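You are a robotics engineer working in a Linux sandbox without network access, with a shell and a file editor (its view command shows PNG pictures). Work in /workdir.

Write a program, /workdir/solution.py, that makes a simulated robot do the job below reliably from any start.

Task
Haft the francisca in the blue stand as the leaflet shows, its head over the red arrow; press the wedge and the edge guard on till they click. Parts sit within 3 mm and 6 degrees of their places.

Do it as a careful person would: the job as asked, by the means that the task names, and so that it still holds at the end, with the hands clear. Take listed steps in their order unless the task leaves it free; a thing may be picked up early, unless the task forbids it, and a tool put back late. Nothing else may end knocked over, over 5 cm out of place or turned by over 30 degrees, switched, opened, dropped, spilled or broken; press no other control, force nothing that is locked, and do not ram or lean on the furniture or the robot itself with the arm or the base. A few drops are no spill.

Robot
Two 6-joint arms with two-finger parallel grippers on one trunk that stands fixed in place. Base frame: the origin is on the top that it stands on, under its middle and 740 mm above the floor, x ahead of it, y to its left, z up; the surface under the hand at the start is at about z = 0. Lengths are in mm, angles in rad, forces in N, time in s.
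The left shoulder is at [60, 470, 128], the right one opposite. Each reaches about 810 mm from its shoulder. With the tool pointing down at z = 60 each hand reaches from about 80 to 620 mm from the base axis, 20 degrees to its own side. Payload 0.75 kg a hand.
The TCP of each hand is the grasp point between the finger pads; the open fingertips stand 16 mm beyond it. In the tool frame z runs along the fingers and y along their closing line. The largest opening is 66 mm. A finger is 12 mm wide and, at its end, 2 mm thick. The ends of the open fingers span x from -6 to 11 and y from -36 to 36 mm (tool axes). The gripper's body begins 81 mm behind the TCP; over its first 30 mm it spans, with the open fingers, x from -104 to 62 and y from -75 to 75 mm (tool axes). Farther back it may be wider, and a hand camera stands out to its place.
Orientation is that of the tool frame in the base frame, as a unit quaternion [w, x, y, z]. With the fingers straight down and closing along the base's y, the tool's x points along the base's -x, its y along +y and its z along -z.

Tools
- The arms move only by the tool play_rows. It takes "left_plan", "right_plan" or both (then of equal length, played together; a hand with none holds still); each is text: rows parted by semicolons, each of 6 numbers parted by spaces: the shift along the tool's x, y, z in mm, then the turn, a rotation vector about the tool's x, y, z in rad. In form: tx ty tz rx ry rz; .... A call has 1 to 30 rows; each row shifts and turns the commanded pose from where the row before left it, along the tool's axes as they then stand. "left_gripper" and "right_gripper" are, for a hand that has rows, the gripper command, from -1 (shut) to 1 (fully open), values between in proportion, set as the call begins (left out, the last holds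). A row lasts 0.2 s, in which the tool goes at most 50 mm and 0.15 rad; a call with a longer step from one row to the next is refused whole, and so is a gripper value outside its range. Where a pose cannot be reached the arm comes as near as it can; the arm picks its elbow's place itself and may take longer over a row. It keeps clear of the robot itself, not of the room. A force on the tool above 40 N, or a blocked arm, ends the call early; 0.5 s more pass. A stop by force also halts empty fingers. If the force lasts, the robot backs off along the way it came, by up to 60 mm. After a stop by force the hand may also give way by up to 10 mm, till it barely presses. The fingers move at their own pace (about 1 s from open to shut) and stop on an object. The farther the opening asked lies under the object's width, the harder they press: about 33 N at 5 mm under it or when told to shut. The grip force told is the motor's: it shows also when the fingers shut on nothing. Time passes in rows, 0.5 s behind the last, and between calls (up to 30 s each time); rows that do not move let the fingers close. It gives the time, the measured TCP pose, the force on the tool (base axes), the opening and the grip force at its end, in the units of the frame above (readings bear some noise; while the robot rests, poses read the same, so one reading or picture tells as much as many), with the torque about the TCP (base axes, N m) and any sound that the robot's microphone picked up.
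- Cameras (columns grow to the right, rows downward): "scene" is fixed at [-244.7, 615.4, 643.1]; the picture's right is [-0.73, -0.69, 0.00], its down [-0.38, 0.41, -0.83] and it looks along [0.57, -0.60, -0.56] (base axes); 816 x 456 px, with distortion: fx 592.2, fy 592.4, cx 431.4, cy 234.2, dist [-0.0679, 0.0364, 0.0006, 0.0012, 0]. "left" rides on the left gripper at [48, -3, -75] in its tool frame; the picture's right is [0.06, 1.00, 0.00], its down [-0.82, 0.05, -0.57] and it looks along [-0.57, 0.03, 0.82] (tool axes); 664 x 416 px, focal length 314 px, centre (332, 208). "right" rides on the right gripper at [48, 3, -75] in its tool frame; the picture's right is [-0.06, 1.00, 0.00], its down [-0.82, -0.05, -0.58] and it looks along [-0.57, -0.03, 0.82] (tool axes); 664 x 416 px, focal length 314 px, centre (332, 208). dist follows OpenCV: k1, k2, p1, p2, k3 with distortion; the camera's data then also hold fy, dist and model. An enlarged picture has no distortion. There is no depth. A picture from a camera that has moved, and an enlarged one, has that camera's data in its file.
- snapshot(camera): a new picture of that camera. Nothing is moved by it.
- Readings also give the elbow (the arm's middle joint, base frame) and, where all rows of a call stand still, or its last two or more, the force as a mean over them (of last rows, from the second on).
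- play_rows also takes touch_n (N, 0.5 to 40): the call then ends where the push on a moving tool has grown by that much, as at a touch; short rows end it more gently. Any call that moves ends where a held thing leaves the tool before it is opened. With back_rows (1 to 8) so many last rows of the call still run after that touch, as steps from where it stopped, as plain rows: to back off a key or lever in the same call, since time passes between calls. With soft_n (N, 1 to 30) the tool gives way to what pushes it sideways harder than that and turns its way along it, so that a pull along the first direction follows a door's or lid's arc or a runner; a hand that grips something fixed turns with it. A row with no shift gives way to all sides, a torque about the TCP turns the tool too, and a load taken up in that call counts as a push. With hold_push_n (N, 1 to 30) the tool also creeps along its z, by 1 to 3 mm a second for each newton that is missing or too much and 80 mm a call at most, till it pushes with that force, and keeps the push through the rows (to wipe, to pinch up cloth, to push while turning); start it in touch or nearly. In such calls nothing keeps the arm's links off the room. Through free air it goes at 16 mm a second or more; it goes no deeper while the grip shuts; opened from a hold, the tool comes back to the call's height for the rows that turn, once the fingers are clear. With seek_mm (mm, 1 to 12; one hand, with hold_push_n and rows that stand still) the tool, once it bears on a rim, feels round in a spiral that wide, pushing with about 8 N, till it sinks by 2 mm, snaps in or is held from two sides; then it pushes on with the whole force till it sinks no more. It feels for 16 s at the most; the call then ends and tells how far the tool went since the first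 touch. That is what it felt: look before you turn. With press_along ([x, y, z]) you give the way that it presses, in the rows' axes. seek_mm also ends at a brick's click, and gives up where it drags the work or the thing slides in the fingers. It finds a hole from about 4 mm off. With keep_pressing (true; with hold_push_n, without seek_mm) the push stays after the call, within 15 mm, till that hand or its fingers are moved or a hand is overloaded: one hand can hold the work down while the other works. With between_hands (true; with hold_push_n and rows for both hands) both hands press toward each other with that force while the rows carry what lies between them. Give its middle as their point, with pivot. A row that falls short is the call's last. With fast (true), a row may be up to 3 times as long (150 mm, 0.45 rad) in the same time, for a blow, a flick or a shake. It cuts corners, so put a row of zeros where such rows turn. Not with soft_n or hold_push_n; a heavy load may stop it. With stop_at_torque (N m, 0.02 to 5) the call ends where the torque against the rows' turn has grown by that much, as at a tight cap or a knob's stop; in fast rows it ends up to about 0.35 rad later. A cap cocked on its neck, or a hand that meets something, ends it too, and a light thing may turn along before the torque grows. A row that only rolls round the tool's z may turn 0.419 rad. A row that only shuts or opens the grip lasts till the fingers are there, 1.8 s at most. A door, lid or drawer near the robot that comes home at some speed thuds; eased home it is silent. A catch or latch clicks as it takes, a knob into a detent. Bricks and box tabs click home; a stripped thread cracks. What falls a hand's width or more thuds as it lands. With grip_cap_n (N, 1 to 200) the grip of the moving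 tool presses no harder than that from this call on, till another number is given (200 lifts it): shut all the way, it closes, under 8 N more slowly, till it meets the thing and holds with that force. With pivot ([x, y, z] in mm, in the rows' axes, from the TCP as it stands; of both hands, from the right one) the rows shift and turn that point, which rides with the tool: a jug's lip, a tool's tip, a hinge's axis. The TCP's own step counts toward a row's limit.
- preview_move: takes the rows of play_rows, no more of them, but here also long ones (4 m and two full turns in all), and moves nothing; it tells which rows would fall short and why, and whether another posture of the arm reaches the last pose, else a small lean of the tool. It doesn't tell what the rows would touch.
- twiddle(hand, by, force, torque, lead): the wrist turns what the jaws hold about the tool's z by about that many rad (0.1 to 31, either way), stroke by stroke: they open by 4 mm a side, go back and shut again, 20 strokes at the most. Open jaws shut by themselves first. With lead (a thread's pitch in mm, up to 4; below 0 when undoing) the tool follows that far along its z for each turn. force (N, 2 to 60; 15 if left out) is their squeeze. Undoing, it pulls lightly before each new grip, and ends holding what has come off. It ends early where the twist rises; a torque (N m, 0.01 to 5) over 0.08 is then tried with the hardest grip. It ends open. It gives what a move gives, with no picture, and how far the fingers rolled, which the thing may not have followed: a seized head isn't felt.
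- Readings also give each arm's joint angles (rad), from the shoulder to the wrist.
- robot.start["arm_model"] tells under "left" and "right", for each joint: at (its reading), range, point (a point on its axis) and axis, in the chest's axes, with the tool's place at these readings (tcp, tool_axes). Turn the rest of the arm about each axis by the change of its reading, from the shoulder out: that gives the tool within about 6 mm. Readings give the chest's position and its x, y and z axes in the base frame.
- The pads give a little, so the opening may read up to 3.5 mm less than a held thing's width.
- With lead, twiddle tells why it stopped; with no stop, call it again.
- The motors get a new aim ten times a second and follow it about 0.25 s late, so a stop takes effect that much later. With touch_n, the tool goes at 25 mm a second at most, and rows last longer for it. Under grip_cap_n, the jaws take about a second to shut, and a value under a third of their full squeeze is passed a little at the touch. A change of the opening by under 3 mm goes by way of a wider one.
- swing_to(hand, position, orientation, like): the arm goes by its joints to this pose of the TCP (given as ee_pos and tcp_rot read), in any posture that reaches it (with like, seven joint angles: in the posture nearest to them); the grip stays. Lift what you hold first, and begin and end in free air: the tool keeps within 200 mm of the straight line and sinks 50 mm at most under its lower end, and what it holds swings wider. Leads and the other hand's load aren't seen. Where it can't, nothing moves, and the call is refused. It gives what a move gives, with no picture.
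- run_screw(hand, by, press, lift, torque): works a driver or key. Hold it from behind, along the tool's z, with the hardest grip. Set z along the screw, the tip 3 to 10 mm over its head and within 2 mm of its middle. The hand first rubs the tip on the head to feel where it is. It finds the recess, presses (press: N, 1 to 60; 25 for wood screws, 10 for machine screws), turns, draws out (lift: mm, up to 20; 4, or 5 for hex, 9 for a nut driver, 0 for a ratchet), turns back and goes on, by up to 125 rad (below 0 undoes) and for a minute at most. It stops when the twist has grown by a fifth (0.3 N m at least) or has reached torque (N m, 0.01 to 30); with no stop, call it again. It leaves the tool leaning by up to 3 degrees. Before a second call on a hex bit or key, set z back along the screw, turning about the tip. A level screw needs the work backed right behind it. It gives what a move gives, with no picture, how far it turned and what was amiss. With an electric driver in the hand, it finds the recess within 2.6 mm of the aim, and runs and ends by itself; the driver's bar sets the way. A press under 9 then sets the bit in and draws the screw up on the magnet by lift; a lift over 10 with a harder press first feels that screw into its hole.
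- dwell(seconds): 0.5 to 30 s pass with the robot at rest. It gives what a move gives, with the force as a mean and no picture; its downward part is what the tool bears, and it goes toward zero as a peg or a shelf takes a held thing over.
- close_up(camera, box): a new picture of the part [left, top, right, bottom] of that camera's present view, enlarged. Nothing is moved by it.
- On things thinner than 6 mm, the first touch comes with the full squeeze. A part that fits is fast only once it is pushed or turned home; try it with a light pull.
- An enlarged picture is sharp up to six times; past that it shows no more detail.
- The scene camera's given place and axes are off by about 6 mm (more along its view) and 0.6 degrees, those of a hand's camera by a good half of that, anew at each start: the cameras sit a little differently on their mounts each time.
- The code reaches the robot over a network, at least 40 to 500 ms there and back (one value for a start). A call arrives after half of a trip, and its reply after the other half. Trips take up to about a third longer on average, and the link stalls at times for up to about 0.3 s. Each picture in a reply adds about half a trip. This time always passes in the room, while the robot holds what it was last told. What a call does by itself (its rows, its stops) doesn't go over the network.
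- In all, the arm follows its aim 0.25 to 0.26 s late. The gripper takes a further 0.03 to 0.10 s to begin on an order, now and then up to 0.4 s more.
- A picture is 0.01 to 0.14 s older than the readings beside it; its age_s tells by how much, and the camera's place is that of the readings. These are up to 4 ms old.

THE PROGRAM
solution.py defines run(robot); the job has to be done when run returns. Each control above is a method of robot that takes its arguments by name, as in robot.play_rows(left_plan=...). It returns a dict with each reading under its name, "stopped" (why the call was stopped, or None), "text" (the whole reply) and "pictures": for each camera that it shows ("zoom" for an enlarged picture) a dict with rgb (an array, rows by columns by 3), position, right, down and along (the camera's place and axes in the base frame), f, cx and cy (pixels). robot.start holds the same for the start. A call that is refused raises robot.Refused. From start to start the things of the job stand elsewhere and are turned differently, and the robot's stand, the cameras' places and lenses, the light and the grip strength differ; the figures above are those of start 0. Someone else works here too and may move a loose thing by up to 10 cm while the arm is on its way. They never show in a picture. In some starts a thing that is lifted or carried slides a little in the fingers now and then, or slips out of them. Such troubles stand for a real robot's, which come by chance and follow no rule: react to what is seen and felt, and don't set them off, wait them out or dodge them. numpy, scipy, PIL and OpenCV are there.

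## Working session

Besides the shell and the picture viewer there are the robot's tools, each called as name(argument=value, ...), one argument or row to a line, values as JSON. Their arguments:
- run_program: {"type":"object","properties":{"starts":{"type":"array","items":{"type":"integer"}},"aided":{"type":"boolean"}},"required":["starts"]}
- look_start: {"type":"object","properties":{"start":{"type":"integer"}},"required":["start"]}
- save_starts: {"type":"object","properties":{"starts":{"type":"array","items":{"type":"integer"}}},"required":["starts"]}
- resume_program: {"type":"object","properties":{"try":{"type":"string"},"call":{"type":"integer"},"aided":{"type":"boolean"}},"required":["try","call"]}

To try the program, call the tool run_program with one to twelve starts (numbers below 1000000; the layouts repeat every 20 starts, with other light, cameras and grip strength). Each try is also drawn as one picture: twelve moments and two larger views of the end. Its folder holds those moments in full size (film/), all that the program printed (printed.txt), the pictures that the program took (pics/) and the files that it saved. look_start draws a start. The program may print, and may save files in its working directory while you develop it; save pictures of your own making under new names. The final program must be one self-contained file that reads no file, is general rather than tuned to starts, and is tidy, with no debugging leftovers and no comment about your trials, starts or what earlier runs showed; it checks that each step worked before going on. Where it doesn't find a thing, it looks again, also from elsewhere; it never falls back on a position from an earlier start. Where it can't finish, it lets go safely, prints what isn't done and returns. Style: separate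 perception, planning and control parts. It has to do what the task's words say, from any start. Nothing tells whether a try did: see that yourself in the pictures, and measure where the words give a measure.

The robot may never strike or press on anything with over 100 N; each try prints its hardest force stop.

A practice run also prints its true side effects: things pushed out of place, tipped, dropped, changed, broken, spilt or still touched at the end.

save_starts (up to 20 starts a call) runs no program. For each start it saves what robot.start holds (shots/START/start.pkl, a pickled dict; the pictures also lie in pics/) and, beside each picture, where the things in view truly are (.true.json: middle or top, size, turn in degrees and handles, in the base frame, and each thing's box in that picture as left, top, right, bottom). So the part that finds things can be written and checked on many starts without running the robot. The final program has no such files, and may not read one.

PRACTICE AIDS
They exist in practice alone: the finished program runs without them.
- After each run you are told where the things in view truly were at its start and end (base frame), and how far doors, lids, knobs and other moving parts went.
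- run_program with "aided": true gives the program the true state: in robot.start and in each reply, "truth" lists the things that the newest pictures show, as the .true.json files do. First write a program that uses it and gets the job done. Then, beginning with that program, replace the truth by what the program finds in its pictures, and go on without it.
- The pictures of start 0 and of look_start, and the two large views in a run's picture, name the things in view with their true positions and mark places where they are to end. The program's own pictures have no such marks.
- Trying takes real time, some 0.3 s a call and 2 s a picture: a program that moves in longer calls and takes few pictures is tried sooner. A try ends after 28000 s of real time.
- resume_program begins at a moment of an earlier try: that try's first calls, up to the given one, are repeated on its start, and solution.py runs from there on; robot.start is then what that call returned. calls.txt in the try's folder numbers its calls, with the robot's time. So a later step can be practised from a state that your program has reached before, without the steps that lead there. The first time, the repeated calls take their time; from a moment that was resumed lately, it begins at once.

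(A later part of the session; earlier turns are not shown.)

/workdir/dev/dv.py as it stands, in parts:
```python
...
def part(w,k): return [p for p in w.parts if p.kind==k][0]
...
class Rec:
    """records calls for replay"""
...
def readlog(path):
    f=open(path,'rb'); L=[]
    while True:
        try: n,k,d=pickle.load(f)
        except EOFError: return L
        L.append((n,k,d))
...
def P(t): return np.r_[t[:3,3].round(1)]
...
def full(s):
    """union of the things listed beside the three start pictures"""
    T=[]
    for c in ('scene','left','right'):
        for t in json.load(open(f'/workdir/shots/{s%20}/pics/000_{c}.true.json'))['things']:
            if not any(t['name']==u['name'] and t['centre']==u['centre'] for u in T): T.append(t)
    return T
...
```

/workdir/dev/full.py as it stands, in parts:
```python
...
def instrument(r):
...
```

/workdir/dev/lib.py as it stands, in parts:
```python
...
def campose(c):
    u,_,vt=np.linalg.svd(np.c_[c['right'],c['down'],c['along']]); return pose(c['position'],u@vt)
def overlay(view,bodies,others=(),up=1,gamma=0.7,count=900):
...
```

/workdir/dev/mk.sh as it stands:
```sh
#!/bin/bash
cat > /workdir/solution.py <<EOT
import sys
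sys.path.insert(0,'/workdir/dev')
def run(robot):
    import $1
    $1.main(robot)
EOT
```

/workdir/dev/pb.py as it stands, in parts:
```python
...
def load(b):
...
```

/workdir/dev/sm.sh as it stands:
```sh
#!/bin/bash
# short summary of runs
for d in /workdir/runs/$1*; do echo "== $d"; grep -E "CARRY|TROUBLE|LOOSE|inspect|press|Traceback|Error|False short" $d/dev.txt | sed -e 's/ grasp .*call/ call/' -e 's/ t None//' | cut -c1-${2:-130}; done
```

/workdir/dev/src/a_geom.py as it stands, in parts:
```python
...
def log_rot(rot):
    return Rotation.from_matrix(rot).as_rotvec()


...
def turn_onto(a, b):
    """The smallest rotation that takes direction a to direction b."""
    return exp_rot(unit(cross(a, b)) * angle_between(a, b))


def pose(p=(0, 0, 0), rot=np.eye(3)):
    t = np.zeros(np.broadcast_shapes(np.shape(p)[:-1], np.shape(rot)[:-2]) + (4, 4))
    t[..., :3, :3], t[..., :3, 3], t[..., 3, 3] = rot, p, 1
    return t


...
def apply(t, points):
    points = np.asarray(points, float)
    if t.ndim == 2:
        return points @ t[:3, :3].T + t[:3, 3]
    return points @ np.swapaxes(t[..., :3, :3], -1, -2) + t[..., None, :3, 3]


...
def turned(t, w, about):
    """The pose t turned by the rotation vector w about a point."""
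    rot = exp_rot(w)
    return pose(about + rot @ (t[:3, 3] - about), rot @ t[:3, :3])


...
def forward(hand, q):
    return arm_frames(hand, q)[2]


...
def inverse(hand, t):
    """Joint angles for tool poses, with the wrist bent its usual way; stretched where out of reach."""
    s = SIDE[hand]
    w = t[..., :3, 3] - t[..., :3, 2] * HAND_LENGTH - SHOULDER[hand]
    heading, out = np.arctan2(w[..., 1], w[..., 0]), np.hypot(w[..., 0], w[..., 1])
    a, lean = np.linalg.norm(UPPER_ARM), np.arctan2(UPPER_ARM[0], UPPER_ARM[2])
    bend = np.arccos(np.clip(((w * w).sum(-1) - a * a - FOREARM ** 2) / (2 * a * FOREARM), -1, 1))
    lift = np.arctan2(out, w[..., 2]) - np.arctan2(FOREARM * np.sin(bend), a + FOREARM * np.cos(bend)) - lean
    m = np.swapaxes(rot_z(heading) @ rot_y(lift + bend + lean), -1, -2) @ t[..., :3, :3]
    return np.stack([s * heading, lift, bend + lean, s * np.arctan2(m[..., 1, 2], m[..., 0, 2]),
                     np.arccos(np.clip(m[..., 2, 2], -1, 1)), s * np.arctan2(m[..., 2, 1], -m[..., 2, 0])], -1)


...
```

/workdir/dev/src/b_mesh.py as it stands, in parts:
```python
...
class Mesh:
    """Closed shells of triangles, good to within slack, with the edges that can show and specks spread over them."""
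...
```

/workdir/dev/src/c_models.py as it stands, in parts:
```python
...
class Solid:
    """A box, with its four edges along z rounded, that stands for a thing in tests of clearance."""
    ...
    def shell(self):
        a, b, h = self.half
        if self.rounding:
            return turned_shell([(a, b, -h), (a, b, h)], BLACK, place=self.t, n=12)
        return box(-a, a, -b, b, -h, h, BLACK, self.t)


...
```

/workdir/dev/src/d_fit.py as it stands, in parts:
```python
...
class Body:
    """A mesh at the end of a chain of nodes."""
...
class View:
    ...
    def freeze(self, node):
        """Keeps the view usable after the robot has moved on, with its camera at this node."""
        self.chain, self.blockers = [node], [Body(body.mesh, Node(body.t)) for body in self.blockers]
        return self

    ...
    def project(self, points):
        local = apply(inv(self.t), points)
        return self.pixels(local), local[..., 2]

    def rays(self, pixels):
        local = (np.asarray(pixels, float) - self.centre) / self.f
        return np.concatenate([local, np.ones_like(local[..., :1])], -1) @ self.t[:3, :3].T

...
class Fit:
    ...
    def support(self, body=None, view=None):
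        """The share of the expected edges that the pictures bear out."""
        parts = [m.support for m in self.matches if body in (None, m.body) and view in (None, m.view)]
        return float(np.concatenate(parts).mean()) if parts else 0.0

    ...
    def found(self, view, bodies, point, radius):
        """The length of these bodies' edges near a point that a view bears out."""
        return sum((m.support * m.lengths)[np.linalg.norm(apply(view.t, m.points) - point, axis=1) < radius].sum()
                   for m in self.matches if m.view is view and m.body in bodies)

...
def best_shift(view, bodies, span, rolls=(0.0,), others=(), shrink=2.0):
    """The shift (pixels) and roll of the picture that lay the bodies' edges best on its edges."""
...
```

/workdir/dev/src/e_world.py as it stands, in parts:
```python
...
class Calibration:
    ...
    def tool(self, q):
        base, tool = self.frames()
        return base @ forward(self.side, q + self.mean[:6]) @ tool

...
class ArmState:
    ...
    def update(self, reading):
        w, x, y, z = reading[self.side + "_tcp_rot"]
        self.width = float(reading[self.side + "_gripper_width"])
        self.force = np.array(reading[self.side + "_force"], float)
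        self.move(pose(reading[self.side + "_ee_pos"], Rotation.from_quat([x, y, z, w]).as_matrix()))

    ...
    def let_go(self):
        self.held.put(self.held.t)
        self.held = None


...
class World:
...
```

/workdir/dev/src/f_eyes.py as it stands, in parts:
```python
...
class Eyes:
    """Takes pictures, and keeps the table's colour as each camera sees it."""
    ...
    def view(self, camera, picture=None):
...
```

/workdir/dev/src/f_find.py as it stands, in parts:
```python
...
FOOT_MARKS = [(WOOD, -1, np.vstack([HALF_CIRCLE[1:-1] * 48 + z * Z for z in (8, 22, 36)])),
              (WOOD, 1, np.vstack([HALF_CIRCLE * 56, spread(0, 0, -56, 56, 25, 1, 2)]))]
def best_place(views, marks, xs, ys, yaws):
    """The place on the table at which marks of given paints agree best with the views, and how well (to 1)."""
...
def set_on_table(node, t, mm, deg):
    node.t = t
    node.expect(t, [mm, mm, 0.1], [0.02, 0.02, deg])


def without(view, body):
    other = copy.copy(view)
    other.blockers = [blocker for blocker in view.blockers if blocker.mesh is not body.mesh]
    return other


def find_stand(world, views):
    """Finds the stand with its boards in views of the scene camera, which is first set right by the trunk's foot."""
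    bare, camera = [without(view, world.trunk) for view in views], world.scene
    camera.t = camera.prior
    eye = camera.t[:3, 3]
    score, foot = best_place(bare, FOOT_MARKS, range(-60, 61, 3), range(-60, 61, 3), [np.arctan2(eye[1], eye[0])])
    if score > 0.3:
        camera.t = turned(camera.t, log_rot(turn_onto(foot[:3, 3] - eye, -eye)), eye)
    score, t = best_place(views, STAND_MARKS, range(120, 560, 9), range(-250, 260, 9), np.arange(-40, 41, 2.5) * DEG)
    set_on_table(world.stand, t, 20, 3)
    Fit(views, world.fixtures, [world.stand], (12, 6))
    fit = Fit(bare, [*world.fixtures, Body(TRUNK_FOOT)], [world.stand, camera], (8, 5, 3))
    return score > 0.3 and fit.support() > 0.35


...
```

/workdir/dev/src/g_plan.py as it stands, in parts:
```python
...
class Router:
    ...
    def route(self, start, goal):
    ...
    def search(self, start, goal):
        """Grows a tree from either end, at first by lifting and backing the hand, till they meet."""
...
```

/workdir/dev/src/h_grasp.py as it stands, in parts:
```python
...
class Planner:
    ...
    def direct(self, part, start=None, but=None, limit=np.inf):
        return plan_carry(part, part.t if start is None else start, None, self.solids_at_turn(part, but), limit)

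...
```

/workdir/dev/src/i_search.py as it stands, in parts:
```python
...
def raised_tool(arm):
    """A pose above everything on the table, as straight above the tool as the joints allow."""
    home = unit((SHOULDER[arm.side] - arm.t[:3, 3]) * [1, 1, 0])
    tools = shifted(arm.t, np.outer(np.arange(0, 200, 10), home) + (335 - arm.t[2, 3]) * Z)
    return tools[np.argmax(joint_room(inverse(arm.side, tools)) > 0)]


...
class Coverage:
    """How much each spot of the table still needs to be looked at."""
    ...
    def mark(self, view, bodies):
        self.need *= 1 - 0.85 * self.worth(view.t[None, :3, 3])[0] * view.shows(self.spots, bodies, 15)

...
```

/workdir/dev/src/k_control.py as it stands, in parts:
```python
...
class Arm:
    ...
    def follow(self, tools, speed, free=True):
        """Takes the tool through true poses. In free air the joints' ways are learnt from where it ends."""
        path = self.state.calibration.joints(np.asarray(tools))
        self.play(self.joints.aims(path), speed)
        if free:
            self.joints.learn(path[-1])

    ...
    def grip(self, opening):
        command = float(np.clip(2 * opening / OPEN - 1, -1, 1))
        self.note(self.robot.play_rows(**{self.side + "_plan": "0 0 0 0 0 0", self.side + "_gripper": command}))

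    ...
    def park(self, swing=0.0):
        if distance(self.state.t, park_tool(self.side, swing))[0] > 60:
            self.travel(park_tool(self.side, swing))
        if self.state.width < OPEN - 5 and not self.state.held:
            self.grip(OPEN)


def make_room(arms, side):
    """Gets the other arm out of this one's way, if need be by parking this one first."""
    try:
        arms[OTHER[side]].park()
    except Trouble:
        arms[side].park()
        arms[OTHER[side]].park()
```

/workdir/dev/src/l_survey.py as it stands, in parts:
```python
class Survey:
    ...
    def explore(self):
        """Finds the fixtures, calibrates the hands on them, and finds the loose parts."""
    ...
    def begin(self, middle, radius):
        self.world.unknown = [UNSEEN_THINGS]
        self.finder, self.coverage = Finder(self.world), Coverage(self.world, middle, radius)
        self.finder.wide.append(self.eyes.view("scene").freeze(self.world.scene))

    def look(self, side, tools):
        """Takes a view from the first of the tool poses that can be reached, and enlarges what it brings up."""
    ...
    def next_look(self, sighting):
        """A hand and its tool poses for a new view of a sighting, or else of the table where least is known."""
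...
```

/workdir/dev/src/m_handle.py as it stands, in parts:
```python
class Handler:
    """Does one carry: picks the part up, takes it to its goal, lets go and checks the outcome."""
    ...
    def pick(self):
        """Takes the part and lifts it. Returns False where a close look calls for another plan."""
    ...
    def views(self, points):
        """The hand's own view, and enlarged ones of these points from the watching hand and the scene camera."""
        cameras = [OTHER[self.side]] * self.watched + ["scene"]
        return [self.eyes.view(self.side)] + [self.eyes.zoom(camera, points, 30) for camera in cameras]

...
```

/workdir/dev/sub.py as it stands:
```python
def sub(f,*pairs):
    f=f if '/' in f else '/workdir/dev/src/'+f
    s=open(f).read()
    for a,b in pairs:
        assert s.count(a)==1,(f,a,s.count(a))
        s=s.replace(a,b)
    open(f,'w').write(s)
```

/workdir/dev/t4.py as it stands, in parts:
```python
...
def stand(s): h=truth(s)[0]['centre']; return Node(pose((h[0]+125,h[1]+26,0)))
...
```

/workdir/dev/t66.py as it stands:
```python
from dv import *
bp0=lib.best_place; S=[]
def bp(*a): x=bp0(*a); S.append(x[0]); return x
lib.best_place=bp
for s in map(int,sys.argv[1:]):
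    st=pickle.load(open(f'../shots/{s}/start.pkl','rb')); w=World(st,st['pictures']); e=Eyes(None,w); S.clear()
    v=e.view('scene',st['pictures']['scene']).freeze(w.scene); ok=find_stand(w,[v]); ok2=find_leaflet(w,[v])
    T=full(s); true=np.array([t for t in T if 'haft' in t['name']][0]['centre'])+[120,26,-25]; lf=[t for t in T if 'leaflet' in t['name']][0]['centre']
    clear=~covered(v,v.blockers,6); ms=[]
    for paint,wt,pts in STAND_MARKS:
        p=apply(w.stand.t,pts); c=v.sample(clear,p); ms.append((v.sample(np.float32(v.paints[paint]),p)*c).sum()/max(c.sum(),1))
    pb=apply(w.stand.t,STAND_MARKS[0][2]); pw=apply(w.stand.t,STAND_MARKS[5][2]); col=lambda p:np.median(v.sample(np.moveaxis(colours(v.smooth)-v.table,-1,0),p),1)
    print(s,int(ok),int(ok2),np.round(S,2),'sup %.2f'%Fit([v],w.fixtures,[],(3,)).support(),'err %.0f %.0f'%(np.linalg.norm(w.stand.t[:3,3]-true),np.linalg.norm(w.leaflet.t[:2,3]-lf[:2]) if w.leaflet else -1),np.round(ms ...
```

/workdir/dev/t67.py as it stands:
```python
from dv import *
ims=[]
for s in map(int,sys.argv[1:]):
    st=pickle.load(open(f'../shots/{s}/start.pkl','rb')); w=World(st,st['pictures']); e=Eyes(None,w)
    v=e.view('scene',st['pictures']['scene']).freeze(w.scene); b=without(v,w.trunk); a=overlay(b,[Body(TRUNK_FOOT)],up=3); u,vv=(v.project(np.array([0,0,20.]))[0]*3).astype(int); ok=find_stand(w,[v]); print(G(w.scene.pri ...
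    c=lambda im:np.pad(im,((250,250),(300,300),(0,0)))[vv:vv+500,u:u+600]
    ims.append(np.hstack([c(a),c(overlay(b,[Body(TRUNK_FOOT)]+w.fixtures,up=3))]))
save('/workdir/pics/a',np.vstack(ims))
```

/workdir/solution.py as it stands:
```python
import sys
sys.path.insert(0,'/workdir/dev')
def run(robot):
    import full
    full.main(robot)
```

View /workdir/pics/a.png

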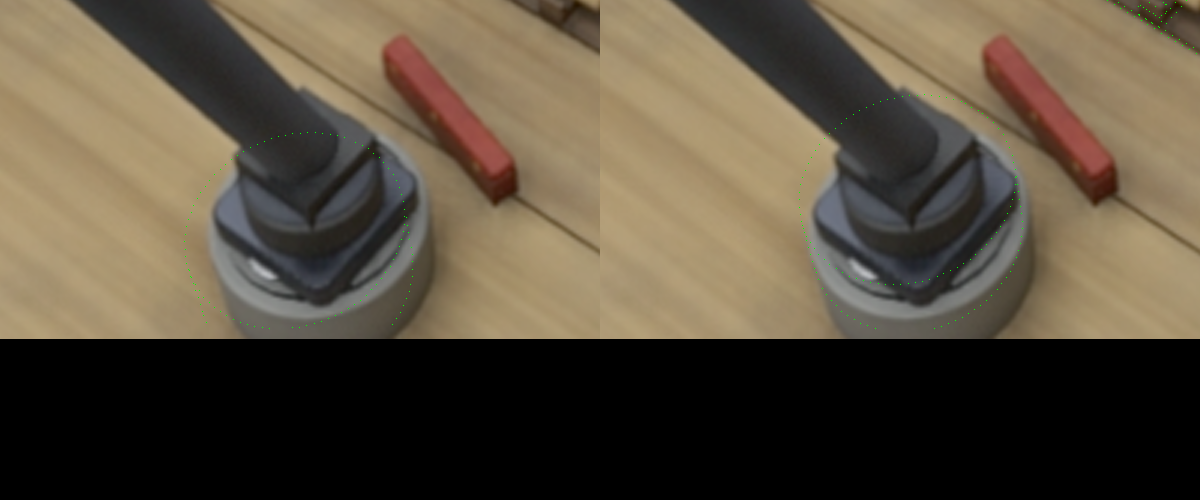

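```bash
cd /workdir/dev; ls ../shots | tr '\n' ' '; cat > t68.py <<'EOF'
from dv import *
FOOT=Body(TRUNK_FOOT); MAST=Body(Mesh(*(s.shell() for s in [Solid(-30,30,-30,30,44,100,0),TRUNK[2]])))
def variant(world,views,mode):
    bare,camera=[without(view,world.trunk) for view in views],world.scene
    camera.t=camera.prior; eye=camera.t[:3,3]
    score,foot=best_place(bare,FOOT_MARKS,range(-60,61,3),range(-60,61,3),[np.arctan2(eye[1],eye[0])])
    out=[]
    for sh in ([foot[:3,3],np.zeros(3)]+[np.array(d)*14. for d in ((1,0,0),(-1,0,0),(0,1,0),(0,-1,0))]):
        camera.t=turned(camera.prior,log_rot(turn_onto(sh-eye,-eye)),eye)
        f=Fit(bare,[FOOT],[camera],(8,5,3),[MAST] if mode else [])
        g=gap(camera.prior,camera.t); out.append((f.support()-0.005*g@camera.info@g,camera.t))
    camera.t=max(out,key=first)[1]
    score,t=best_place(views,STAND_MARKS,range(120,560,9),range(-250,260,9),np.arange(-40,41,2.5)*DEG)
    set_on_table(world.stand,t,20,3)
    Fit(views,world.fixtures,[world.stand],(12,6))
    fit=Fit(bare,[*world.fixtures,FOOT],[world.stand,camera],(8,5,3),[MAST] if mode else [])
    return np.round([o[0] for o in out],2)
for s in map(int,sys.argv[1:]):
    st=pickle.load(open(f'../shots/{s}/start.pkl','rb')); w=World(st,st['pictures']); e=Eyes(None,w)
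    v=e.view('scene',st['pictures']['scene']).freeze(w.scene)
    T=full(s); true=np.array([t for t in T if 'haft' in t['name']][0]['centre'])+[120,26,-25]
    find_stand(w,[v]); E=[np.linalg.norm(w.stand.t[:3,3]-true)]
    for m in (0,1):
        o=variant(w,[v],m); E.append(np.linalg.norm(w.stand.t[:3,3]-true))
    print(s,np.round(E),o,v.project(np.array([0,0,20.]))[0].round(),flush=True)
EOF
(python3 t68.py $(seq 1000 1019) > /tmp/a.txt &  python3 t68.py $(seq 1020 1038) 49 > /tmp/b.txt; wait); cat /tmp/a.txt /tmp/b.txt
```

```text
0 1 10 1000 1001 1002 1003 1004 1005 1006 1007 1008 1009 1010 1011 1012 1013 1014 1015 1016 1017 1018 1019 1020 1021 1022 1023 1024 1025 1026 1027 1028 1029 1030 1031 1032 1033 1034 1035 1036 1037 1038 11 12 13 14 15 16 17 18 19 2 3 4 49 5 6 7 8 9 1000 [1. 1. 1.] [0.73 0.73 0.73 0.12 0.19 0.25] [567. 357.]
1001 [0. 0. 0.] [0.78 0.27 0.14 0.78 0.78 0.31] [641. 289.]
1002 [1. 1. 1.] [0.75 0.29 0.28 0.76 0.45 0.24] [356. 368.]
1003 [1. 0. 0.] [0.7  0.33 0.34 0.22 0.66 0.26] [499. 295.]
1004 [0. 0. 0.] [0.72 0.1  0.09 0.23 0.11 0.21] [557. 301.]
1005 [0. 0. 0.] [0.77 0.33 0.23 0.24 0.77 0.17] [635. 370.]
1006 [5. 5. 5.] [0.77 0.16 0.19 0.77 0.15 0.23] [536. 221.]
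1007 [1. 1. 1.] [0.69 0.69 0.69 0.2  0.3  0.19] [396. 343.]
1008 [1. 1. 1.] [0.76 0.42 0.22 0.76 0.42 0.19] [380. 342.]
1009 [0. 0. 0.] [0.77 0.19 0.13 0.77 0.1  0.33] [557. 337.]
1010 [2. 2. 2.] [0.72 0.27 0.72 0.16 0.2  0.23] [371. 332.]
1011 [20.  3. 10.] [0.37 0.25 0.36 0.17 0.24 0.35] [322. 419.]
1012 [1. 1. 1.] [0.79 0.8  0.24 0.29 0.31 0.29] [345. 380.]
1013 [2. 2. 2.] [0.68 0.34 0.38 0.33 0.68 0.35] [497. 315.]
1014 [2. 1. 1.] [0.79 0.79 0.29 0.22 0.26 0.8 ] [599. 278.]
1015 [1. 1. 1.] [0.62 0.62 0.62 0.22 0.16 0.33] [524. 280.]
1016 [0. 0. 0.] [0.74 0.74 0.2  0.74 0.58 0.35] [535. 361.]
1017 [3. 3. 3.] [0.74 0.74 0.74 0.17 0.74 0.27] [623. 319.]
1018 [3. 4. 4.] [0.69 0.32 0.24 0.23 0.45 0.69] [520. 275.]
1019 [3. 3. 3.] [0.86 0.36 0.2  0.21 0.12 0.36] [621. 229.]
1020 [1. 2. 2.] [0.67 0.67 0.29 0.25 0.31 0.34] [523. 290.]
1021 [ 5. 19. 18.] [0.33 0.36 0.31 0.17 0.16 0.36] [471. 369.]
1022 [3. 3. 3.] [0.77 0.17 0.77 0.14 0.19 0.14] [353. 342.]
1023 [1. 1. 1.] [0.62 0.34 0.36 0.19 0.62 0.23] [499. 294.]
1024 [1. 1. 1.] [0.67 0.17 0.16 0.26 0.16 0.23] [529. 304.]
1025 [1. 1. 2.] [0.56 0.45 0.19 0.45 0.23 0.26] [542. 303.]
1026 [1. 1. 0.] [0.65 0.26 0.16 0.65 0.2  0.39] [555. 321.]
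1027 [1. 1. 1.] [0.83 0.84 0.84 0.13 0.2  0.27] [390. 336.]
1028 [1. 1. 1.] [0.79 0.35 0.24 0.19 0.25 0.79] [394. 337.]
1029 [0. 1. 1.] [0.78 0.39 0.18 0.3  0.29 0.21] [562. 333.]
1030 [2. 2. 3.] [0.69 0.24 0.18 0.21 0.33 0.23] [495. 329.]
1031 [0. 1. 0.] [0.63 0.63 0.27 0.64 0.63 0.31] [532. 305.]
1032 [1. 1. 1.] [0.75 0.27 0.28 0.17 0.75 0.27] [579. 319.]
1033 [2. 4. 2.] [0.52 0.5  0.5  0.28 0.3  0.51] [493. 270.]
1034 [1. 0. 0.] [0.69 0.16 0.28 0.19 0.17 0.22] [541. 325.]
1035 [2. 2. 2.] [0.75 0.24 0.19 0.19 0.19 0.75] [367. 381.]
1036 [0. 0. 0.] [0.73 0.25 0.73 0.08 0.25 0.22] [361. 320.]
1037 [1. 1. 1.] [0.67 0.67 0.24 0.67 0.34 0.19] [394. 340.]
1038 [2. 2. 1.] [0.55 0.28 0.51 0.27 0.28 0.56] [528. 278.]
49 [1. 1. 1.] [0.62 0.44 0.23 0.24 0.46 0.62] [513. 286.]
```

```bash
cd /workdir/dev; python3 - <<'EOF'
from sub import sub
sub('./t68.py',("""    for sh in ([foot[:3,3],np.zeros(3)]+[np.array(d)*14. for d in ((1,0,0),(-1,0,0),(0,1,0),(0,-1,0))]):
        camera.t=turned(camera.prior,log_rot(turn_onto(sh-eye,-eye)),eye)
""","""    shift,_,_=best_shift(bare[-1],[FOOT],30,others=[MAST] if mode else [],shrink=1.0)
    for ray in (foot[:3,3]-eye,bare[-1].rays(bare[-1].project(np.zeros(3))[0]+shift)):
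        camera.t=turned(camera.prior,log_rot(turn_onto(ray,-eye)),eye)
"""))
EOF
(python3 t68.py $(seq 1000 1019) > /tmp/a.txt &  python3 t68.py $(seq 1020 1038) 49 > /tmp/b.txt; wait); cat /tmp/a.txt /tmp/b.txt | cut -c1-40 | paste - - 
```

```text
1000 [1. 1. 1.] [0.73 0.73] [567. 357.]	1001 [0. 0. 0.] [0.78 0.78] [641. 289.]
1002 [1. 1. 1.] [0.75 0.75] [356. 368.]	1003 [1. 0. 0.] [0.7 0.7] [499. 295.]
1004 [0. 0. 0.] [0.72 0.71] [557. 301.]	1005 [0. 0. 0.] [0.77 0.77] [635. 370.]
1006 [5. 5. 5.] [0.77 0.77] [536. 221.]	1007 [1. 1. 1.] [0.69 0.69] [396. 343.]
1008 [1. 1. 1.] [0.76 0.76] [380. 342.]	1009 [0. 0. 0.] [0.77 0.77] [557. 337.]
1010 [2. 2. 2.] [0.72 0.72] [371. 332.]	1011 [20.  2.  2.] [0.37 0.76] [324. 424
1012 [1. 1. 1.] [0.79 0.79] [345. 380.]	1013 [2. 2. 2.] [0.68 0.68] [497. 315.]
1014 [2. 1. 1.] [0.79 0.79] [599. 278.]	1015 [1. 1. 1.] [0.62 0.63] [524. 280.]
1016 [0. 0. 0.] [0.74 0.74] [535. 361.]	1017 [3. 3. 3.] [0.74 0.74] [623. 319.]
1018 [3. 4. 4.] [0.69 0.69] [520. 275.]	1019 [3. 3. 3.] [0.86 0.86] [621. 229.]
1020 [1. 1. 2.] [0.67 0.67] [523. 290.]	1021 [ 5. 19. 18.] [0.33 0.37] [471. 369
1022 [3. 3. 3.] [0.77 0.77] [353. 342.]	1023 [1. 1. 1.] [0.62 0.62] [499. 294.]
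1024 [1. 1. 1.] [0.67 0.68] [530. 304.]	1025 [1. 1. 2.] [0.56 0.55] [542. 303.]
1026 [1. 1. 0.] [0.65 0.64] [555. 321.]	1027 [1. 1. 1.] [0.83 0.83] [390. 336.]
1028 [1. 1. 1.] [0.79 0.79] [394. 337.]	1029 [0. 1. 1.] [0.78 0.78] [562. 333.]
1030 [2. 2. 3.] [0.69 0.69] [495. 329.]	1031 [0. 1. 0.] [0.63 0.63] [532. 305.]
1032 [1. 1. 1.] [0.75 0.75] [579. 319.]	1033 [2. 2. 2.] [0.52 0.51] [493. 270.]
1034 [1. 0. 0.] [0.69 0.69] [541. 325.]	1035 [2. 2. 2.] [0.75 0.75] [367. 381.]
1036 [0. 0. 0.] [0.73 0.73] [361. 320.]	1037 [1. 1. 1.] [0.67 0.67] [394. 340.]
1038 [2. 2. 1.] [0.55 0.55] [528. 278.]	49 [1. 1. 1.] [0.62 0.62] [513. 286.]
```

```bash
cd /workdir/dev; python3 t67.py 1021
```

```text
[ 4.  -5.1 -0.9 -0.6  0.1 -0. ] [366.8  25.3  -0. ] [-216.7   80.2 1348.7] 466 367
```

View /workdir/pics/a.png

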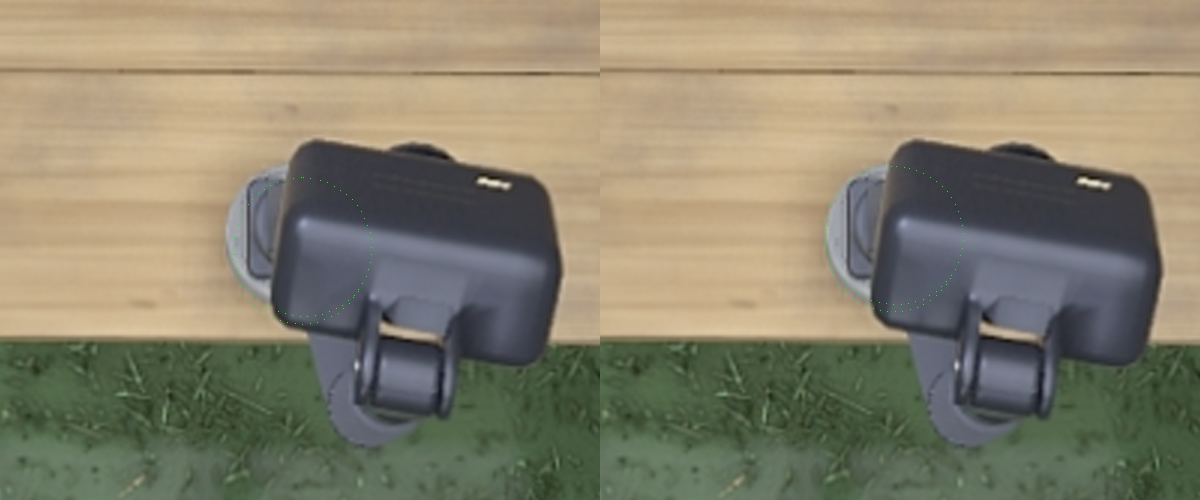

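```bash
cd /workdir/dev; python3 - <<'EOF'
from sub import sub
sub('f_find.py',('''def find_stand(world, views):
    """Finds the stand with its boards in views of the scene camera, which is first set right by the trunk's foot."""
    bare, camera = [without(view, world.trunk) for view in views], world.scene
    camera.t = camera.prior
    eye = camera.t[:3, 3]
    score, foot = best_place(bare, FOOT_MARKS, range(-60, 61, 3), range(-60, 61, 3), [np.arctan2(eye[1], eye[0])])
    if score > 0.3:
        camera.t = turned(camera.t, log_rot(turn_onto(foot[:3, 3] - eye, -eye)), eye)
''','''def aim_by_foot(camera, views):
    """Turns the scene camera so that the trunk's foot shows where it stands, going by its colour or by its edges."""
    camera.t, view, found = camera.prior, views[-1], []
    eye = camera.t[:3, 3]
    score, t = best_place(views, FOOT_MARKS, range(-60, 61, 3), range(-60, 61, 3), [np.arctan2(eye[1], eye[0])])
    shift, _, _ = best_shift(view, [Body(TRUNK_FOOT)], 30, shrink=1.0)
    for ray, favour in ((t[:3, 3] * (score > 0.3) - eye, 0.12), (view.rays(view.project(np.zeros(3))[0] + shift), 0)):
        camera.t = turned(camera.prior, log_rot(turn_onto(ray, -eye)), eye)
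        found.append((Fit(views, [Body(TRUNK_FOOT)], [camera], (8, 5, 3)).support() + favour, camera.t))
    camera.t = max(found, key=first)[1]


def find_stand(world, views):
    """Finds the stand with its boards in views of the scene camera."""
    bare, camera = [without(view, world.trunk) for view in views], world.scene
    aim_by_foot(camera, bare)
'''))
EOF
(python3 t66.py $(seq 1000 1019) > /tmp/a.txt &  python3 t66.py $(seq 1020 1038) 49 > /tmp/b.txt; wait); cat /tmp/a.txt /tmp/b.txt | cut -c1-46 | paste - - ; ./sm.sh 036_start42 | tail -22
```

```text
1000 1 1 [0.84 0.61 0.56] sup 0.59 err 1 1 [0.	1001 1 1 [0.72 0.63 0.52] sup 0.58 err 0 1 [0.
1002 1 1 [0.75 0.65 0.52] sup 0.61 err 1 1 [0.	1003 1 1 [0.83 0.72 0.49] sup 0.54 err 0 2 [0.
1004 1 1 [0.84 0.7  0.52] sup 0.58 err 0 1 [0.	1005 1 1 [0.84 0.69 0.51] sup 0.59 err 0 0 [0.
1006 1 1 [0.83 0.64 0.57] sup 0.67 err 5 9 [0.	1007 1 1 [0.76 0.56 0.54] sup 0.56 err 1 0 [0.
1008 1 1 [0.72 0.69 0.45] sup 0.60 err 1 3 [0.	1009 1 1 [0.84 0.44 0.53] sup 0.55 err 0 2 [0.
1010 1 1 [0.71 0.63 0.55] sup 0.61 err 2 3 [0.	1011 1 1 [0.74 0.63 0.52] sup 0.60 err 2 4 [0.
1012 1 1 [0.72 0.76 0.44] sup 0.64 err 1 0 [0.	1013 1 1 [0.83 0.67 0.48] sup 0.53 err 2 2 [0.
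1014 1 1 [0.82 0.79 0.52] sup 0.60 err 1 4 [0.	1015 1 1 [0.84 0.48 0.52] sup 0.54 err 1 1 [0.
1016 1 1 [0.84 0.68 0.53] sup 0.59 err 0 4 [0.	1017 1 1 [0.84 0.69 0.55] sup 0.60 err 3 6 [0.
1018 1 1 [0.83 0.72 0.46] sup 0.54 err 4 8 [0.	1019 1 1 [0.76 0.63 0.52] sup 0.56 err 3 4 [0.
1020 1 1 [0.83 0.62 0.5 ] sup 0.55 err 1 2 [0.	1021 1 1 [0.46 0.71 0.53] sup 0.54 err 5 13 [0
1022 1 1 [0.73 0.61 0.49] sup 0.61 err 3 6 [0.	1023 1 1 [0.84 0.7  0.49] sup 0.52 err 1 1 [0.
1024 1 1 [0.83 0.73 0.52] sup 0.53 err 1 1 [0.	1025 1 1 [0.84 0.63 0.51] sup 0.55 err 1 2 [0.
1026 1 1 [0.84 0.5  0.54] sup 0.56 err 1 1 [0.	1027 1 1 [0.7  0.6  0.54] sup 0.61 err 1 1 [0.
1028 1 1 [0.74 0.72 0.55] sup 0.63 err 1 8 [0.	1029 1 1 [0.84 0.48 0.55] sup 0.57 err 1 2 [0.
1030 1 1 [0.84 0.7  0.56] sup 0.54 err 2 5 [0.	1031 1 1 [0.84 0.61 0.47] sup 0.49 err 1 1 [0.
1032 1 1 [0.84 0.73 0.51] sup 0.52 err 1 8 [0.	1033 1 1 [0.84 0.54 0.48] sup 0.50 err 4 8 [0.
1034 1 1 [0.83 0.7  0.49] sup 0.54 err 0 1 [0.	1035 1 1 [0.63 0.56 0.55] sup 0.59 err 2 4 [0.
1036 1 1 [0.66 0.7  0.58] sup 0.61 err 0 2 [0.	1037 1 1 [0.71 0.67 0.56] sup 0.58 err 1 3 [0.
1038 1 1 [0.84 0.59 0.54] sup 0.52 err 2 1 [0.	49 1 1 [0.83 0.43 0.5 ] sup 0.52 err 1 5 [0.8 
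CARRY ring left cost 2.6 spot None w 37 open 48 back 50 call 171
CARRY ring left cost 2.7 spot None w 37 open 48 back 50 call 175
CARRY ring left cost 3.8 spot None w 37 open 48 back 50 call 179
  press 2 short 0.3 off 1.8 turn 0.8 [ 0.2 -2.   8.3] []
  inspect True short 0.4 off 0.7 turn 2.7 twists [-1.1  2.5  2.2  2.5]
CARRY collar left cost 0.2 spot None w 25 open 47 back 50 call 216
  press 2 short 0.1 off 1.6 turn 0.6 [ 1.2 -0.1  6. ] []
  inspect True short 0.1 off 0.5 turn 2.6 twists [-0.4  2.6  2.   2.3 -2.4]
CARRY head right cost 0.7 spot None w 12 open 34 back 50 call 249
  press 2 short 1.3 off 3.0 turn 1.0 [4.5 5.6 7.1] []
  inspect True short 0.3 off 0.4 turn 1.5 twists [ 0.2  2.6  2.1  2.9 -2.2 -0.5]
CARRY wedge right cost 1.6 spot None w 6 open 28 back 50 call 285
  !! TROUBLE the wedge does not lie in the fingers as it should call 303
  press 2 short 1.3 off 1.9 turn 0.4 [-1.  -3.7  8.3] []
  !! TROUBLE the wedge is not where it was thought to be call 315
CARRY wedge left cost 1.6 spot None w 20 open 42 back 50 call 322
  !! TROUBLE the wedge is not where it was thought to be call 326
CARRY wedge right cost 1.6 spot None w 20 open 42 back 50 call 333
  !! TROUBLE the wedge is not where it was thought to be call 337
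  !! TROUBLE no hand can take the wedge from where it lies call 344
CARRY wedge right cost 1.3 spot None w 20 open 42 back 50 call 351
  !! TROUBLE the wedge is not where it was thought to be call 355
```

```bash
cd /workdir/runs/036_start42; awk '/CARRY wedge right cost 1.6 spot None w 6/,/call 326/' dev.txt | cut -c1-200; grep -h "CARRY wedge" ../03[3-6]*/dev.txt | cut -c1-130
```

```text
CARRY wedge right cost 1.6 spot None w 6 open 28 back 50 grasp [ 8.1  0.  40.2] call 285 t None
  travel left [232. 399. 330.] err 1.9 call 286
  travel right [ 265. -218.   87.] err 2.6 call 288
   fit 44 wedge [0.68] E[-0.5  2.6 -0.7] y1 t2/1 L 0.92 arm 1.0/0.2
   fit 45 wedge [0.69] E[-0.5  2.8 -0.3] y1 t2/1 L 0.88 arm 0.4/0.2
  take [-0.3 -0.3  1.9  0.1  0.  -0.1] width 4.5
   hold 46 0.85 [-1.  -0.3  0.5  0.3  0.7  0.2] 4.5 E[-0.4  2.9  0. ] y1 t2/2
  travel right [314.  71. 337.] err 1.6 call 297
  travel left [113.  74. 322.] err 1.8 call 298
  locate left False [-0.  0.  0. -0.  0.  0.]
   hold  0.83 [ 1.4  0.   1.2 -0.  -1.6 -0.2] 4.5 E[-2.4  3.3 -0.4] y0 t1/1
   fit 47 wedge [0.6  0.8  0.77] E[-0.9  2.6  0.5] y1 t1/1 haft [0.44 0.47 0.5 ] E[-0.9  2.1  1.1] y-0 t1/1 L 0.86 arm 1.0/0.3 1.8/0.2
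   blind None [(35, 104), (86, 222), (86, 331)]
  !! TROUBLE the wedge does not lie in the fingers as it should call 303
  travel left [230. 400. 328.] err 1.8 call 306
  travel right [ 83. 114.  79.] err 2.7 call 307
   hold 48 0.87 [-1.1 -0.4 -1.1 -0.5  1.2  0.1] 4.5 E[-1.2  2.4  1.4] y0 t0/1
  press 2 short 1.3 off 1.9 turn 0.4 [-1.  -3.7  8.3] []
   fit 49 wedge [0.16] E[ 8.8 17.5 19.8] y-0 t1/86 L 0.03 arm 1.1/0.1
  !! TROUBLE the wedge is not where it was thought to be call 315
STATE 10 call 315
  travel right [ 228. -398.  331.] err 2.9 call 316
  travel left [253. 174. 174.] err 1.8 call 319
  locate left True [-0.2  0.5  0.2 -0.  -0.1 -0. ]
  identify 1 [196. 110.  11.] 2 True
 found 
    guard [ 147.6 -263.1   13.4] E[ 0.6  1.9 -0.5] y-0 t0/0 stand [313.3  83.    0. ] call 322
CARRY wedge left cost 1.6 spot None w 20 open 42 back 50 grasp [ -0.  -17.   32.5] call 322 t None
  travel left [204. 118.  74.] err 1.0 call 325
   fit 50 wedge [0.3] E[136.2   5.3   5.6] y44 t90/86 L 0.59 arm 0.4/0.3
  !! TROUBLE the wedge is not where it was thought to be call 326
CARRY wedge right cost 1.1 spot None w 20 open 42 back 50 grasp [ 0.  -0.7 43.4] call 293 t None
CARRY wedge right cost 1.2 spot None w 20 open 42 back 50 grasp [-0.  -4.1 39.2] call 482 t None
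CARRY wedge right cost 1.1 spot None w 20 open 42 back 50 grasp [ 0.  -0.7 43.4] call 330 t None
CARRY wedge right cost 1.0 spot None w 20 open 42 back 50 grasp [ 0.  -0.7 43.4] call 282 t None
CARRY wedge right cost 1.3 spot None w 6 open 28 back 50 grasp [ 8.1  0.  40.2] call 348 t None
CARRY wedge right cost 1.6 spot None w 6 open 28 back 50 grasp [ 8.1  0.  40.2] call 285 t None
CARRY wedge left cost 1.6 spot None w 20 open 42 back 50 grasp [ -0.  -17.   32.5] call 322 t None
CARRY wedge right cost 1.6 spot None w 20 open 42 back 50 grasp [ -0.  -17.4  36.7] call 333 t None
CARRY wedge right cost 1.3 spot None w 20 open 42 back 50 grasp [ -0.  -12.   32.5] call 351 t None
CARRY wedge right cost 1.2 spot None w 20 open 42 back 50 grasp [-0.  -4.1 39.2] call 418 t None
CARRY wedge right cost 1.2 spot None w 20 open 42 back 50 grasp [-0.  -4.1 39.2] call 282 t None
```

```bash
cd /workdir/runs/033_start47; grep -nE "STATE|TROUBLE|CARRY|identify|found" dev.txt | cut -c1-140 | head -40; ls pics | head -100 | tr '\n' ' '
```

```text
1:STATE 1 call 3
21:  identify 8 [ 202. -207.   16.] 4 True
22:  identify 6 [213. 204.  16.] 4 True
23:  identify 7 [243. -88.  21.] 4 True
24:  identify 7 [ 63. 248.  51.] 2 True
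25:  identify 6 [ 86. 330.   6.] 2 False
29:  identify 6 [ 88. 323.   6.] 3 True
30: found 
36:CARRY ring left cost 6.6 spot [ 40. 160.   7.] w 29 open 51 back 50 grasp [-7.5  0.  10.3] call 45 t None
41:  !! TROUBLE the ring is not where it was thought to be call 50
42:STATE 2 call 50
46:  identify 6 [ 89. 323.   6.] 2 False
49:  identify 6 [ 85. 324.  11.] 3 True
50: found 
56:CARRY haft right cost 3.2 spot None w 28 open 39 back 50 grasp [ -1.5  -2.6 156.3] call 60 t None
92:  !! TROUBLE the haft does not lie in the fingers as it should call 122
98:  !! TROUBLE the haft is not where it was thought to be call 137
99:STATE 3 call 137
105:  identify 0 [ 313. -108.   11.] 2 True
106: found 
112:CARRY collar right cost 0.2 spot [ 400. -200.   14.] w 25 open 47 back 50 grasp [-0.6  0.   9.9] call 149 t None
124:STATE 4 call 171
125:CARRY collar right cost 0.2 spot [ 400. -200.   14.] w 25 open 47 back 50 grasp [-0.6  0.   9.9] call 171 t None
137:STATE 5 call 192
138:CARRY collar right cost 0.2 spot [ 400. -200.   14.] w 25 open 47 back 50 grasp [-0.6  0.   9.9] call 192 t None
150:STATE 6 call 213
151:CARRY collar right cost 0.2 spot [ 400. -200.   14.] w 25 open 47 back 50 grasp [-0.6  0.   9.9] call 213 t None
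163:STATE 7 call 236
164:CARRY guard right cost 0.6 spot [ 420.  -340.    13.4] w 15 open 37 back 50 grasp [ 4.8 -0.  12.3] call 236 t None
167:  !! TROUBLE the guard is not where it was thought to be call 240
168:STATE 8 call 240
174:  identify 8 [ 203. -211.   11.] 2 True
175: found 
181:CARRY guard right cost 0.6 spot [ 420.  -340.    13.4] w 15 open 37 back 50 grasp [ 2.1  0.  13.5] call 250 t None
191:STATE 9 call 268
192:CARRY guard right cost 0.0 spot [ 420.  -340.    13.4] w 15 open 37 back 50 grasp [2.1 0.  8.5] call 268 t None
202:STATE 10 call 286
203:CARRY guard right cost 0.0 spot [ 420.  -340.    13.4] w 15 open 37 back 50 grasp [2.1 0.  8.5] call 286 t None
213:STATE 11 call 304
214:CARRY guard right cost 0.0 spot [ 420.  -340.    13.4] w 15 open 37 back 50 grasp [2.1 0.  8.5] call 304 t None
000_left.json 000_left.png 000_right.json 000_right.png 000_scene.json 000_scene.png 002_left.json 002_left.png 003_right.json 003_right.png 004_scene.json 004_scene.png 012_scene.json 012_scene.png 013_scene.json 013_scene.png 015_left.json 015_left.png 016_zoom.json 016_zoom.png 018_zoom.json 018_zoom.png 020_left.json 020_left.png 021_zoom.json 021_zoom.png 022_zoom.json 022_zoom.png 023_zoom.json 023_zoom.png 026_left.json 026_left.png 027_zoom.json 027_zoom.png 028_zoom.json 028_zoom.png 029_zoom.json 029_zoom.png 032_left.json 032_left.png 033_zoom.json 033_zoom.png 034_zoom.json 034_zoom.png 038_right.json 038_right.png 039_zoom.json 039_zoom.png 042_right.json 042_right.png 045_right.json 045_right.png 048_right.json 048_right.png 049_zoom.json 049_zoom.png 053_left.json 053_left.png 054_zoom.json 054_zoom.png 059_zoom.json 059_zoom.png 062_left.json 062_left.png 065_scene.json 065_scene.png 067_left.json 067_left.png 068_zoom.json 068_zoom.png 072_left.json 072_left.png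 073_zoom.json 073_zoom.png 078_right.json 078_right.png 080_right.json 080_right.png 086_right.json 086_right.png 091_left.json 091_left.png 093_right.json 093_right.png 094_zoom.json 094_zoom.png 097_right.json 097_right.png 098_zoom.json 098_zoom.png 113_right.json 113_right.png 114_zoom.json 114_zoom.png 116_right.json 116_right.png 117_zoom.json 117_zoom.png 131_right.json 131_right.png 
```

```bash
cd /workdir/dev; grep -H -E "TROUBLE.*(slipped|stopped)" ../runs/*/dev.txt | grep -v "out of reach" | cut -c1-220; cat > t69.py <<'EOF'
from dv import *
import re
for f in sorted(glob.glob('../runs/*/dev.txt')):
    txt=open(f).read().splitlines(); L=None
    for i,l in enumerate(txt):
        m=re.search(r'TROUBLE.*(slipped|stopped).*call (\d+)',l)
        if m and 'out of reach' not in l:
            L=L or readlog(f.replace('dev.txt','log.pkl')); n=int(m[2]); c=[x for x in txt[:i] if x.startswith('CARRY')]
            if not c or n>=len(L): continue
            side=c[-1].split()[2]; d=L[n][2]
            print(f.split('/')[2],c[-1][:22],c[-1].split('call')[1][:5],n,d[side+'_ee_pos'],d[side+'_gripper_width'],d.get('stopped'))
EOF
python3 t69.py
```

```text
../runs/028_start17/dev.txt:  !! TROUBLE the left arm was stopped: stopped in row 10 (left hand): the held thing left the tool; the commanded pose is now the measured one call 256
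../runs/028_start17/dev.txt:  !! TROUBLE the ring has slipped out of the fingers call 258
../runs/028_start17/dev.txt:  !! TROUBLE the ring has slipped out of the fingers call 260
../runs/028_start17/dev.txt:  !! TROUBLE the left arm was stopped: stopped in row 9 (left hand): the held thing left the tool; the commanded pose is now the measured one call 363
../runs/028_start17/dev.txt:  !! TROUBLE the ring has slipped out of the fingers call 365
../runs/028_start17/dev.txt:  !! TROUBLE the ring has slipped out of the fingers call 367
../runs/028_start17/dev.txt:  !! TROUBLE the ring has slipped out of the fingers call 369
../runs/029_start5/dev.txt:  !! TROUBLE the right arm was stopped: stopped in row 3 (right hand): the force on the tool passed its limit at 40 N (the readings are from after the stop); the commanded pose is now the measu
../runs/032_start46/dev.txt:  !! TROUBLE the left arm was stopped: stopped in row 10 (left hand): the held thing left the tool; the commanded pose is now the measured one call 55
../runs/032_start46/dev.txt:  !! TROUBLE the ring has slipped out of the fingers call 57
../runs/033_start53/dev.txt:  !! TROUBLE the right arm was stopped: stopped in row 30 (right hand): the held thing left the tool; the commanded pose is now the measured one call 337
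../runs/033_start53/dev.txt:  !! TROUBLE the guard has slipped out of the fingers call 339
../runs/036_start48/dev.txt:  !! TROUBLE the collar has slipped out of the fingers call 291
../runs/036_start48/dev.txt:  !! TROUBLE the collar has slipped out of the fingers call 293
028_start17 CARRY ring left cost 1  244  256 [79.0, 142.9, 87.7] 0.2 stopped in row 10 (left hand): the held thing left the tool; the commanded pose is now the measured one
028_start17 CARRY ring left cost 1  244  258 [79.0, 143.0, 87.7] 0.2 None
028_start17 CARRY ring left cost 1  244  260 [79.0, 143.0, 87.6] 0.2 None
028_start17 CARRY ring left cost 1  350  363 [70.5, 127.7, 89.5] 0.1 stopped in row 9 (left hand): the held thing left the tool; the commanded pose is now the measured one
028_start17 CARRY ring left cost 1  350  365 [70.6, 127.6, 89.5] 0.1 None
028_start17 CARRY ring left cost 1  350  367 [70.6, 127.5, 89.5] 0.1 None
028_start17 CARRY ring right cost   367  369 [226.2, -401.3, 328.4] 65.9 None
029_start5 CARRY guard right cost  391  432 [371.1, -74.6, 259.8] 13.8 stopped in row 3 (right hand): the force on the tool passed its limit at 40 N (the readings are from after the stop); the commanded pose is now the measured one
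032_start46 CARRY ring left cost 3  43 t 55 [276.3, 79.0, 80.1] 0.2 stopped in row 10 (left hand): the held thing left the tool; the commanded pose is now the measured one
032_start46 CARRY ring left cost 3  43 t 57 [276.1, 79.3, 79.6] 0.2 None
033_start53 CARRY guard right cost  323  337 [219.9, -217.8, 210.2] 0.2 stopped in row 30 (right hand): the held thing left the tool; the commanded pose is now the measured one
033_start53 CARRY guard right cost  323  339 [219.7, -218.0, 209.8] 0.2 None
036_start48 CARRY collar left cost  278  291 [159.1, 356.9, 89.3] 0.0 None
036_start48 CARRY collar left cost  278  293 [159.1, 356.9, 89.0] 0.0 None
```

```bash
cd /workdir/dev; cat > drops.py <<'EOF'
"""dev: lets haft, head and wedge fall, then gathers views for work on the finder"""
from dv import *
import lib,traceback,full as F
def main(robot):
    F.LOG=open('dev.txt','w'); r=Rec(robot); F.instrument(r); F.T0=time.time()
    rng=np.random.default_rng(int(abs(robot.start['pictures']['scene']['position'][0])*100))
    try:
        j=Job(r); w=j.world; j.survey.explore(); at={}
        for a in j.arms.values(): a.park()
        before=j.eyes.view('scene').freeze(w.scene)
        for kind in ('wedge','head','haft'):
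            p=part(w,kind)
            try:
                c=j.planner.direct(p); h=Handler(w,j.eyes,j.arms,j.planner,c); make_room(j.arms,c.side)
                if not h.pick(): print('no pick',kind); continue
                q=h.arm.route(c.tool(c.hover)); n=int(len(q)*rng.uniform(0,0.6))
                if n>1: h.arm.follow(forward(c.side,q[1:n+1]),22.)
                at[kind]=p.t; h.arm.grip(OPEN); h.arm.state.let_go(); p.known=False
                h.arm.go(h.arm.state.t@pose(-50*Z),12.); print('dropped',kind,P(apply(at[kind],p.mesh.middle)[None].repeat(4,0).T.repeat(2,1)[:, :4] if 0 else at[kind]))
                w.unknown=[UNSEEN_THINGS]; h.arm.go(raised_tool(h.arm.state),30.); w.unknown=[]
            except Exception: traceback.print_exc(file=sys.stdout)
        s=j.survey; w.unknown=[UNSEEN_THINGS]
        for a in j.arms.values(): a.park()
        s.begin(w.stand.t[:3,3],900); T=list(r.last.get('truth',[])); views=[('scene',s.finder.wide[0])]; s.finder.sightings=lambda:[]
        for kind,t in at.items():
            s.coverage=Coverage(w,apply(t,MESHES[kind].middle)*[1,1,0],220); s.coverage.mark(views[0][1],w.fixtures) if 0 else None
            for k in range(3):
                n=len(s.finder.wide)
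                try: s.look(*s.next_look(None))
                except Trouble: continue
                T+=r.last.get('truth',[])
                if len(s.finder.wide)>n: views.append((kind,s.finder.wide[-1]))
        for _,v in views+[(0,before)]: del v.smooth; vars(v).pop('paints',0)
        pickle.dump((w,views,before,at,T),open('drops.pkl','wb'))
    except BaseException: traceback.print_exc(file=sys.stdout)
EOF
./mk.sh drops; ls resume.txt 2>/dev/null
```

```text
(no output)
```

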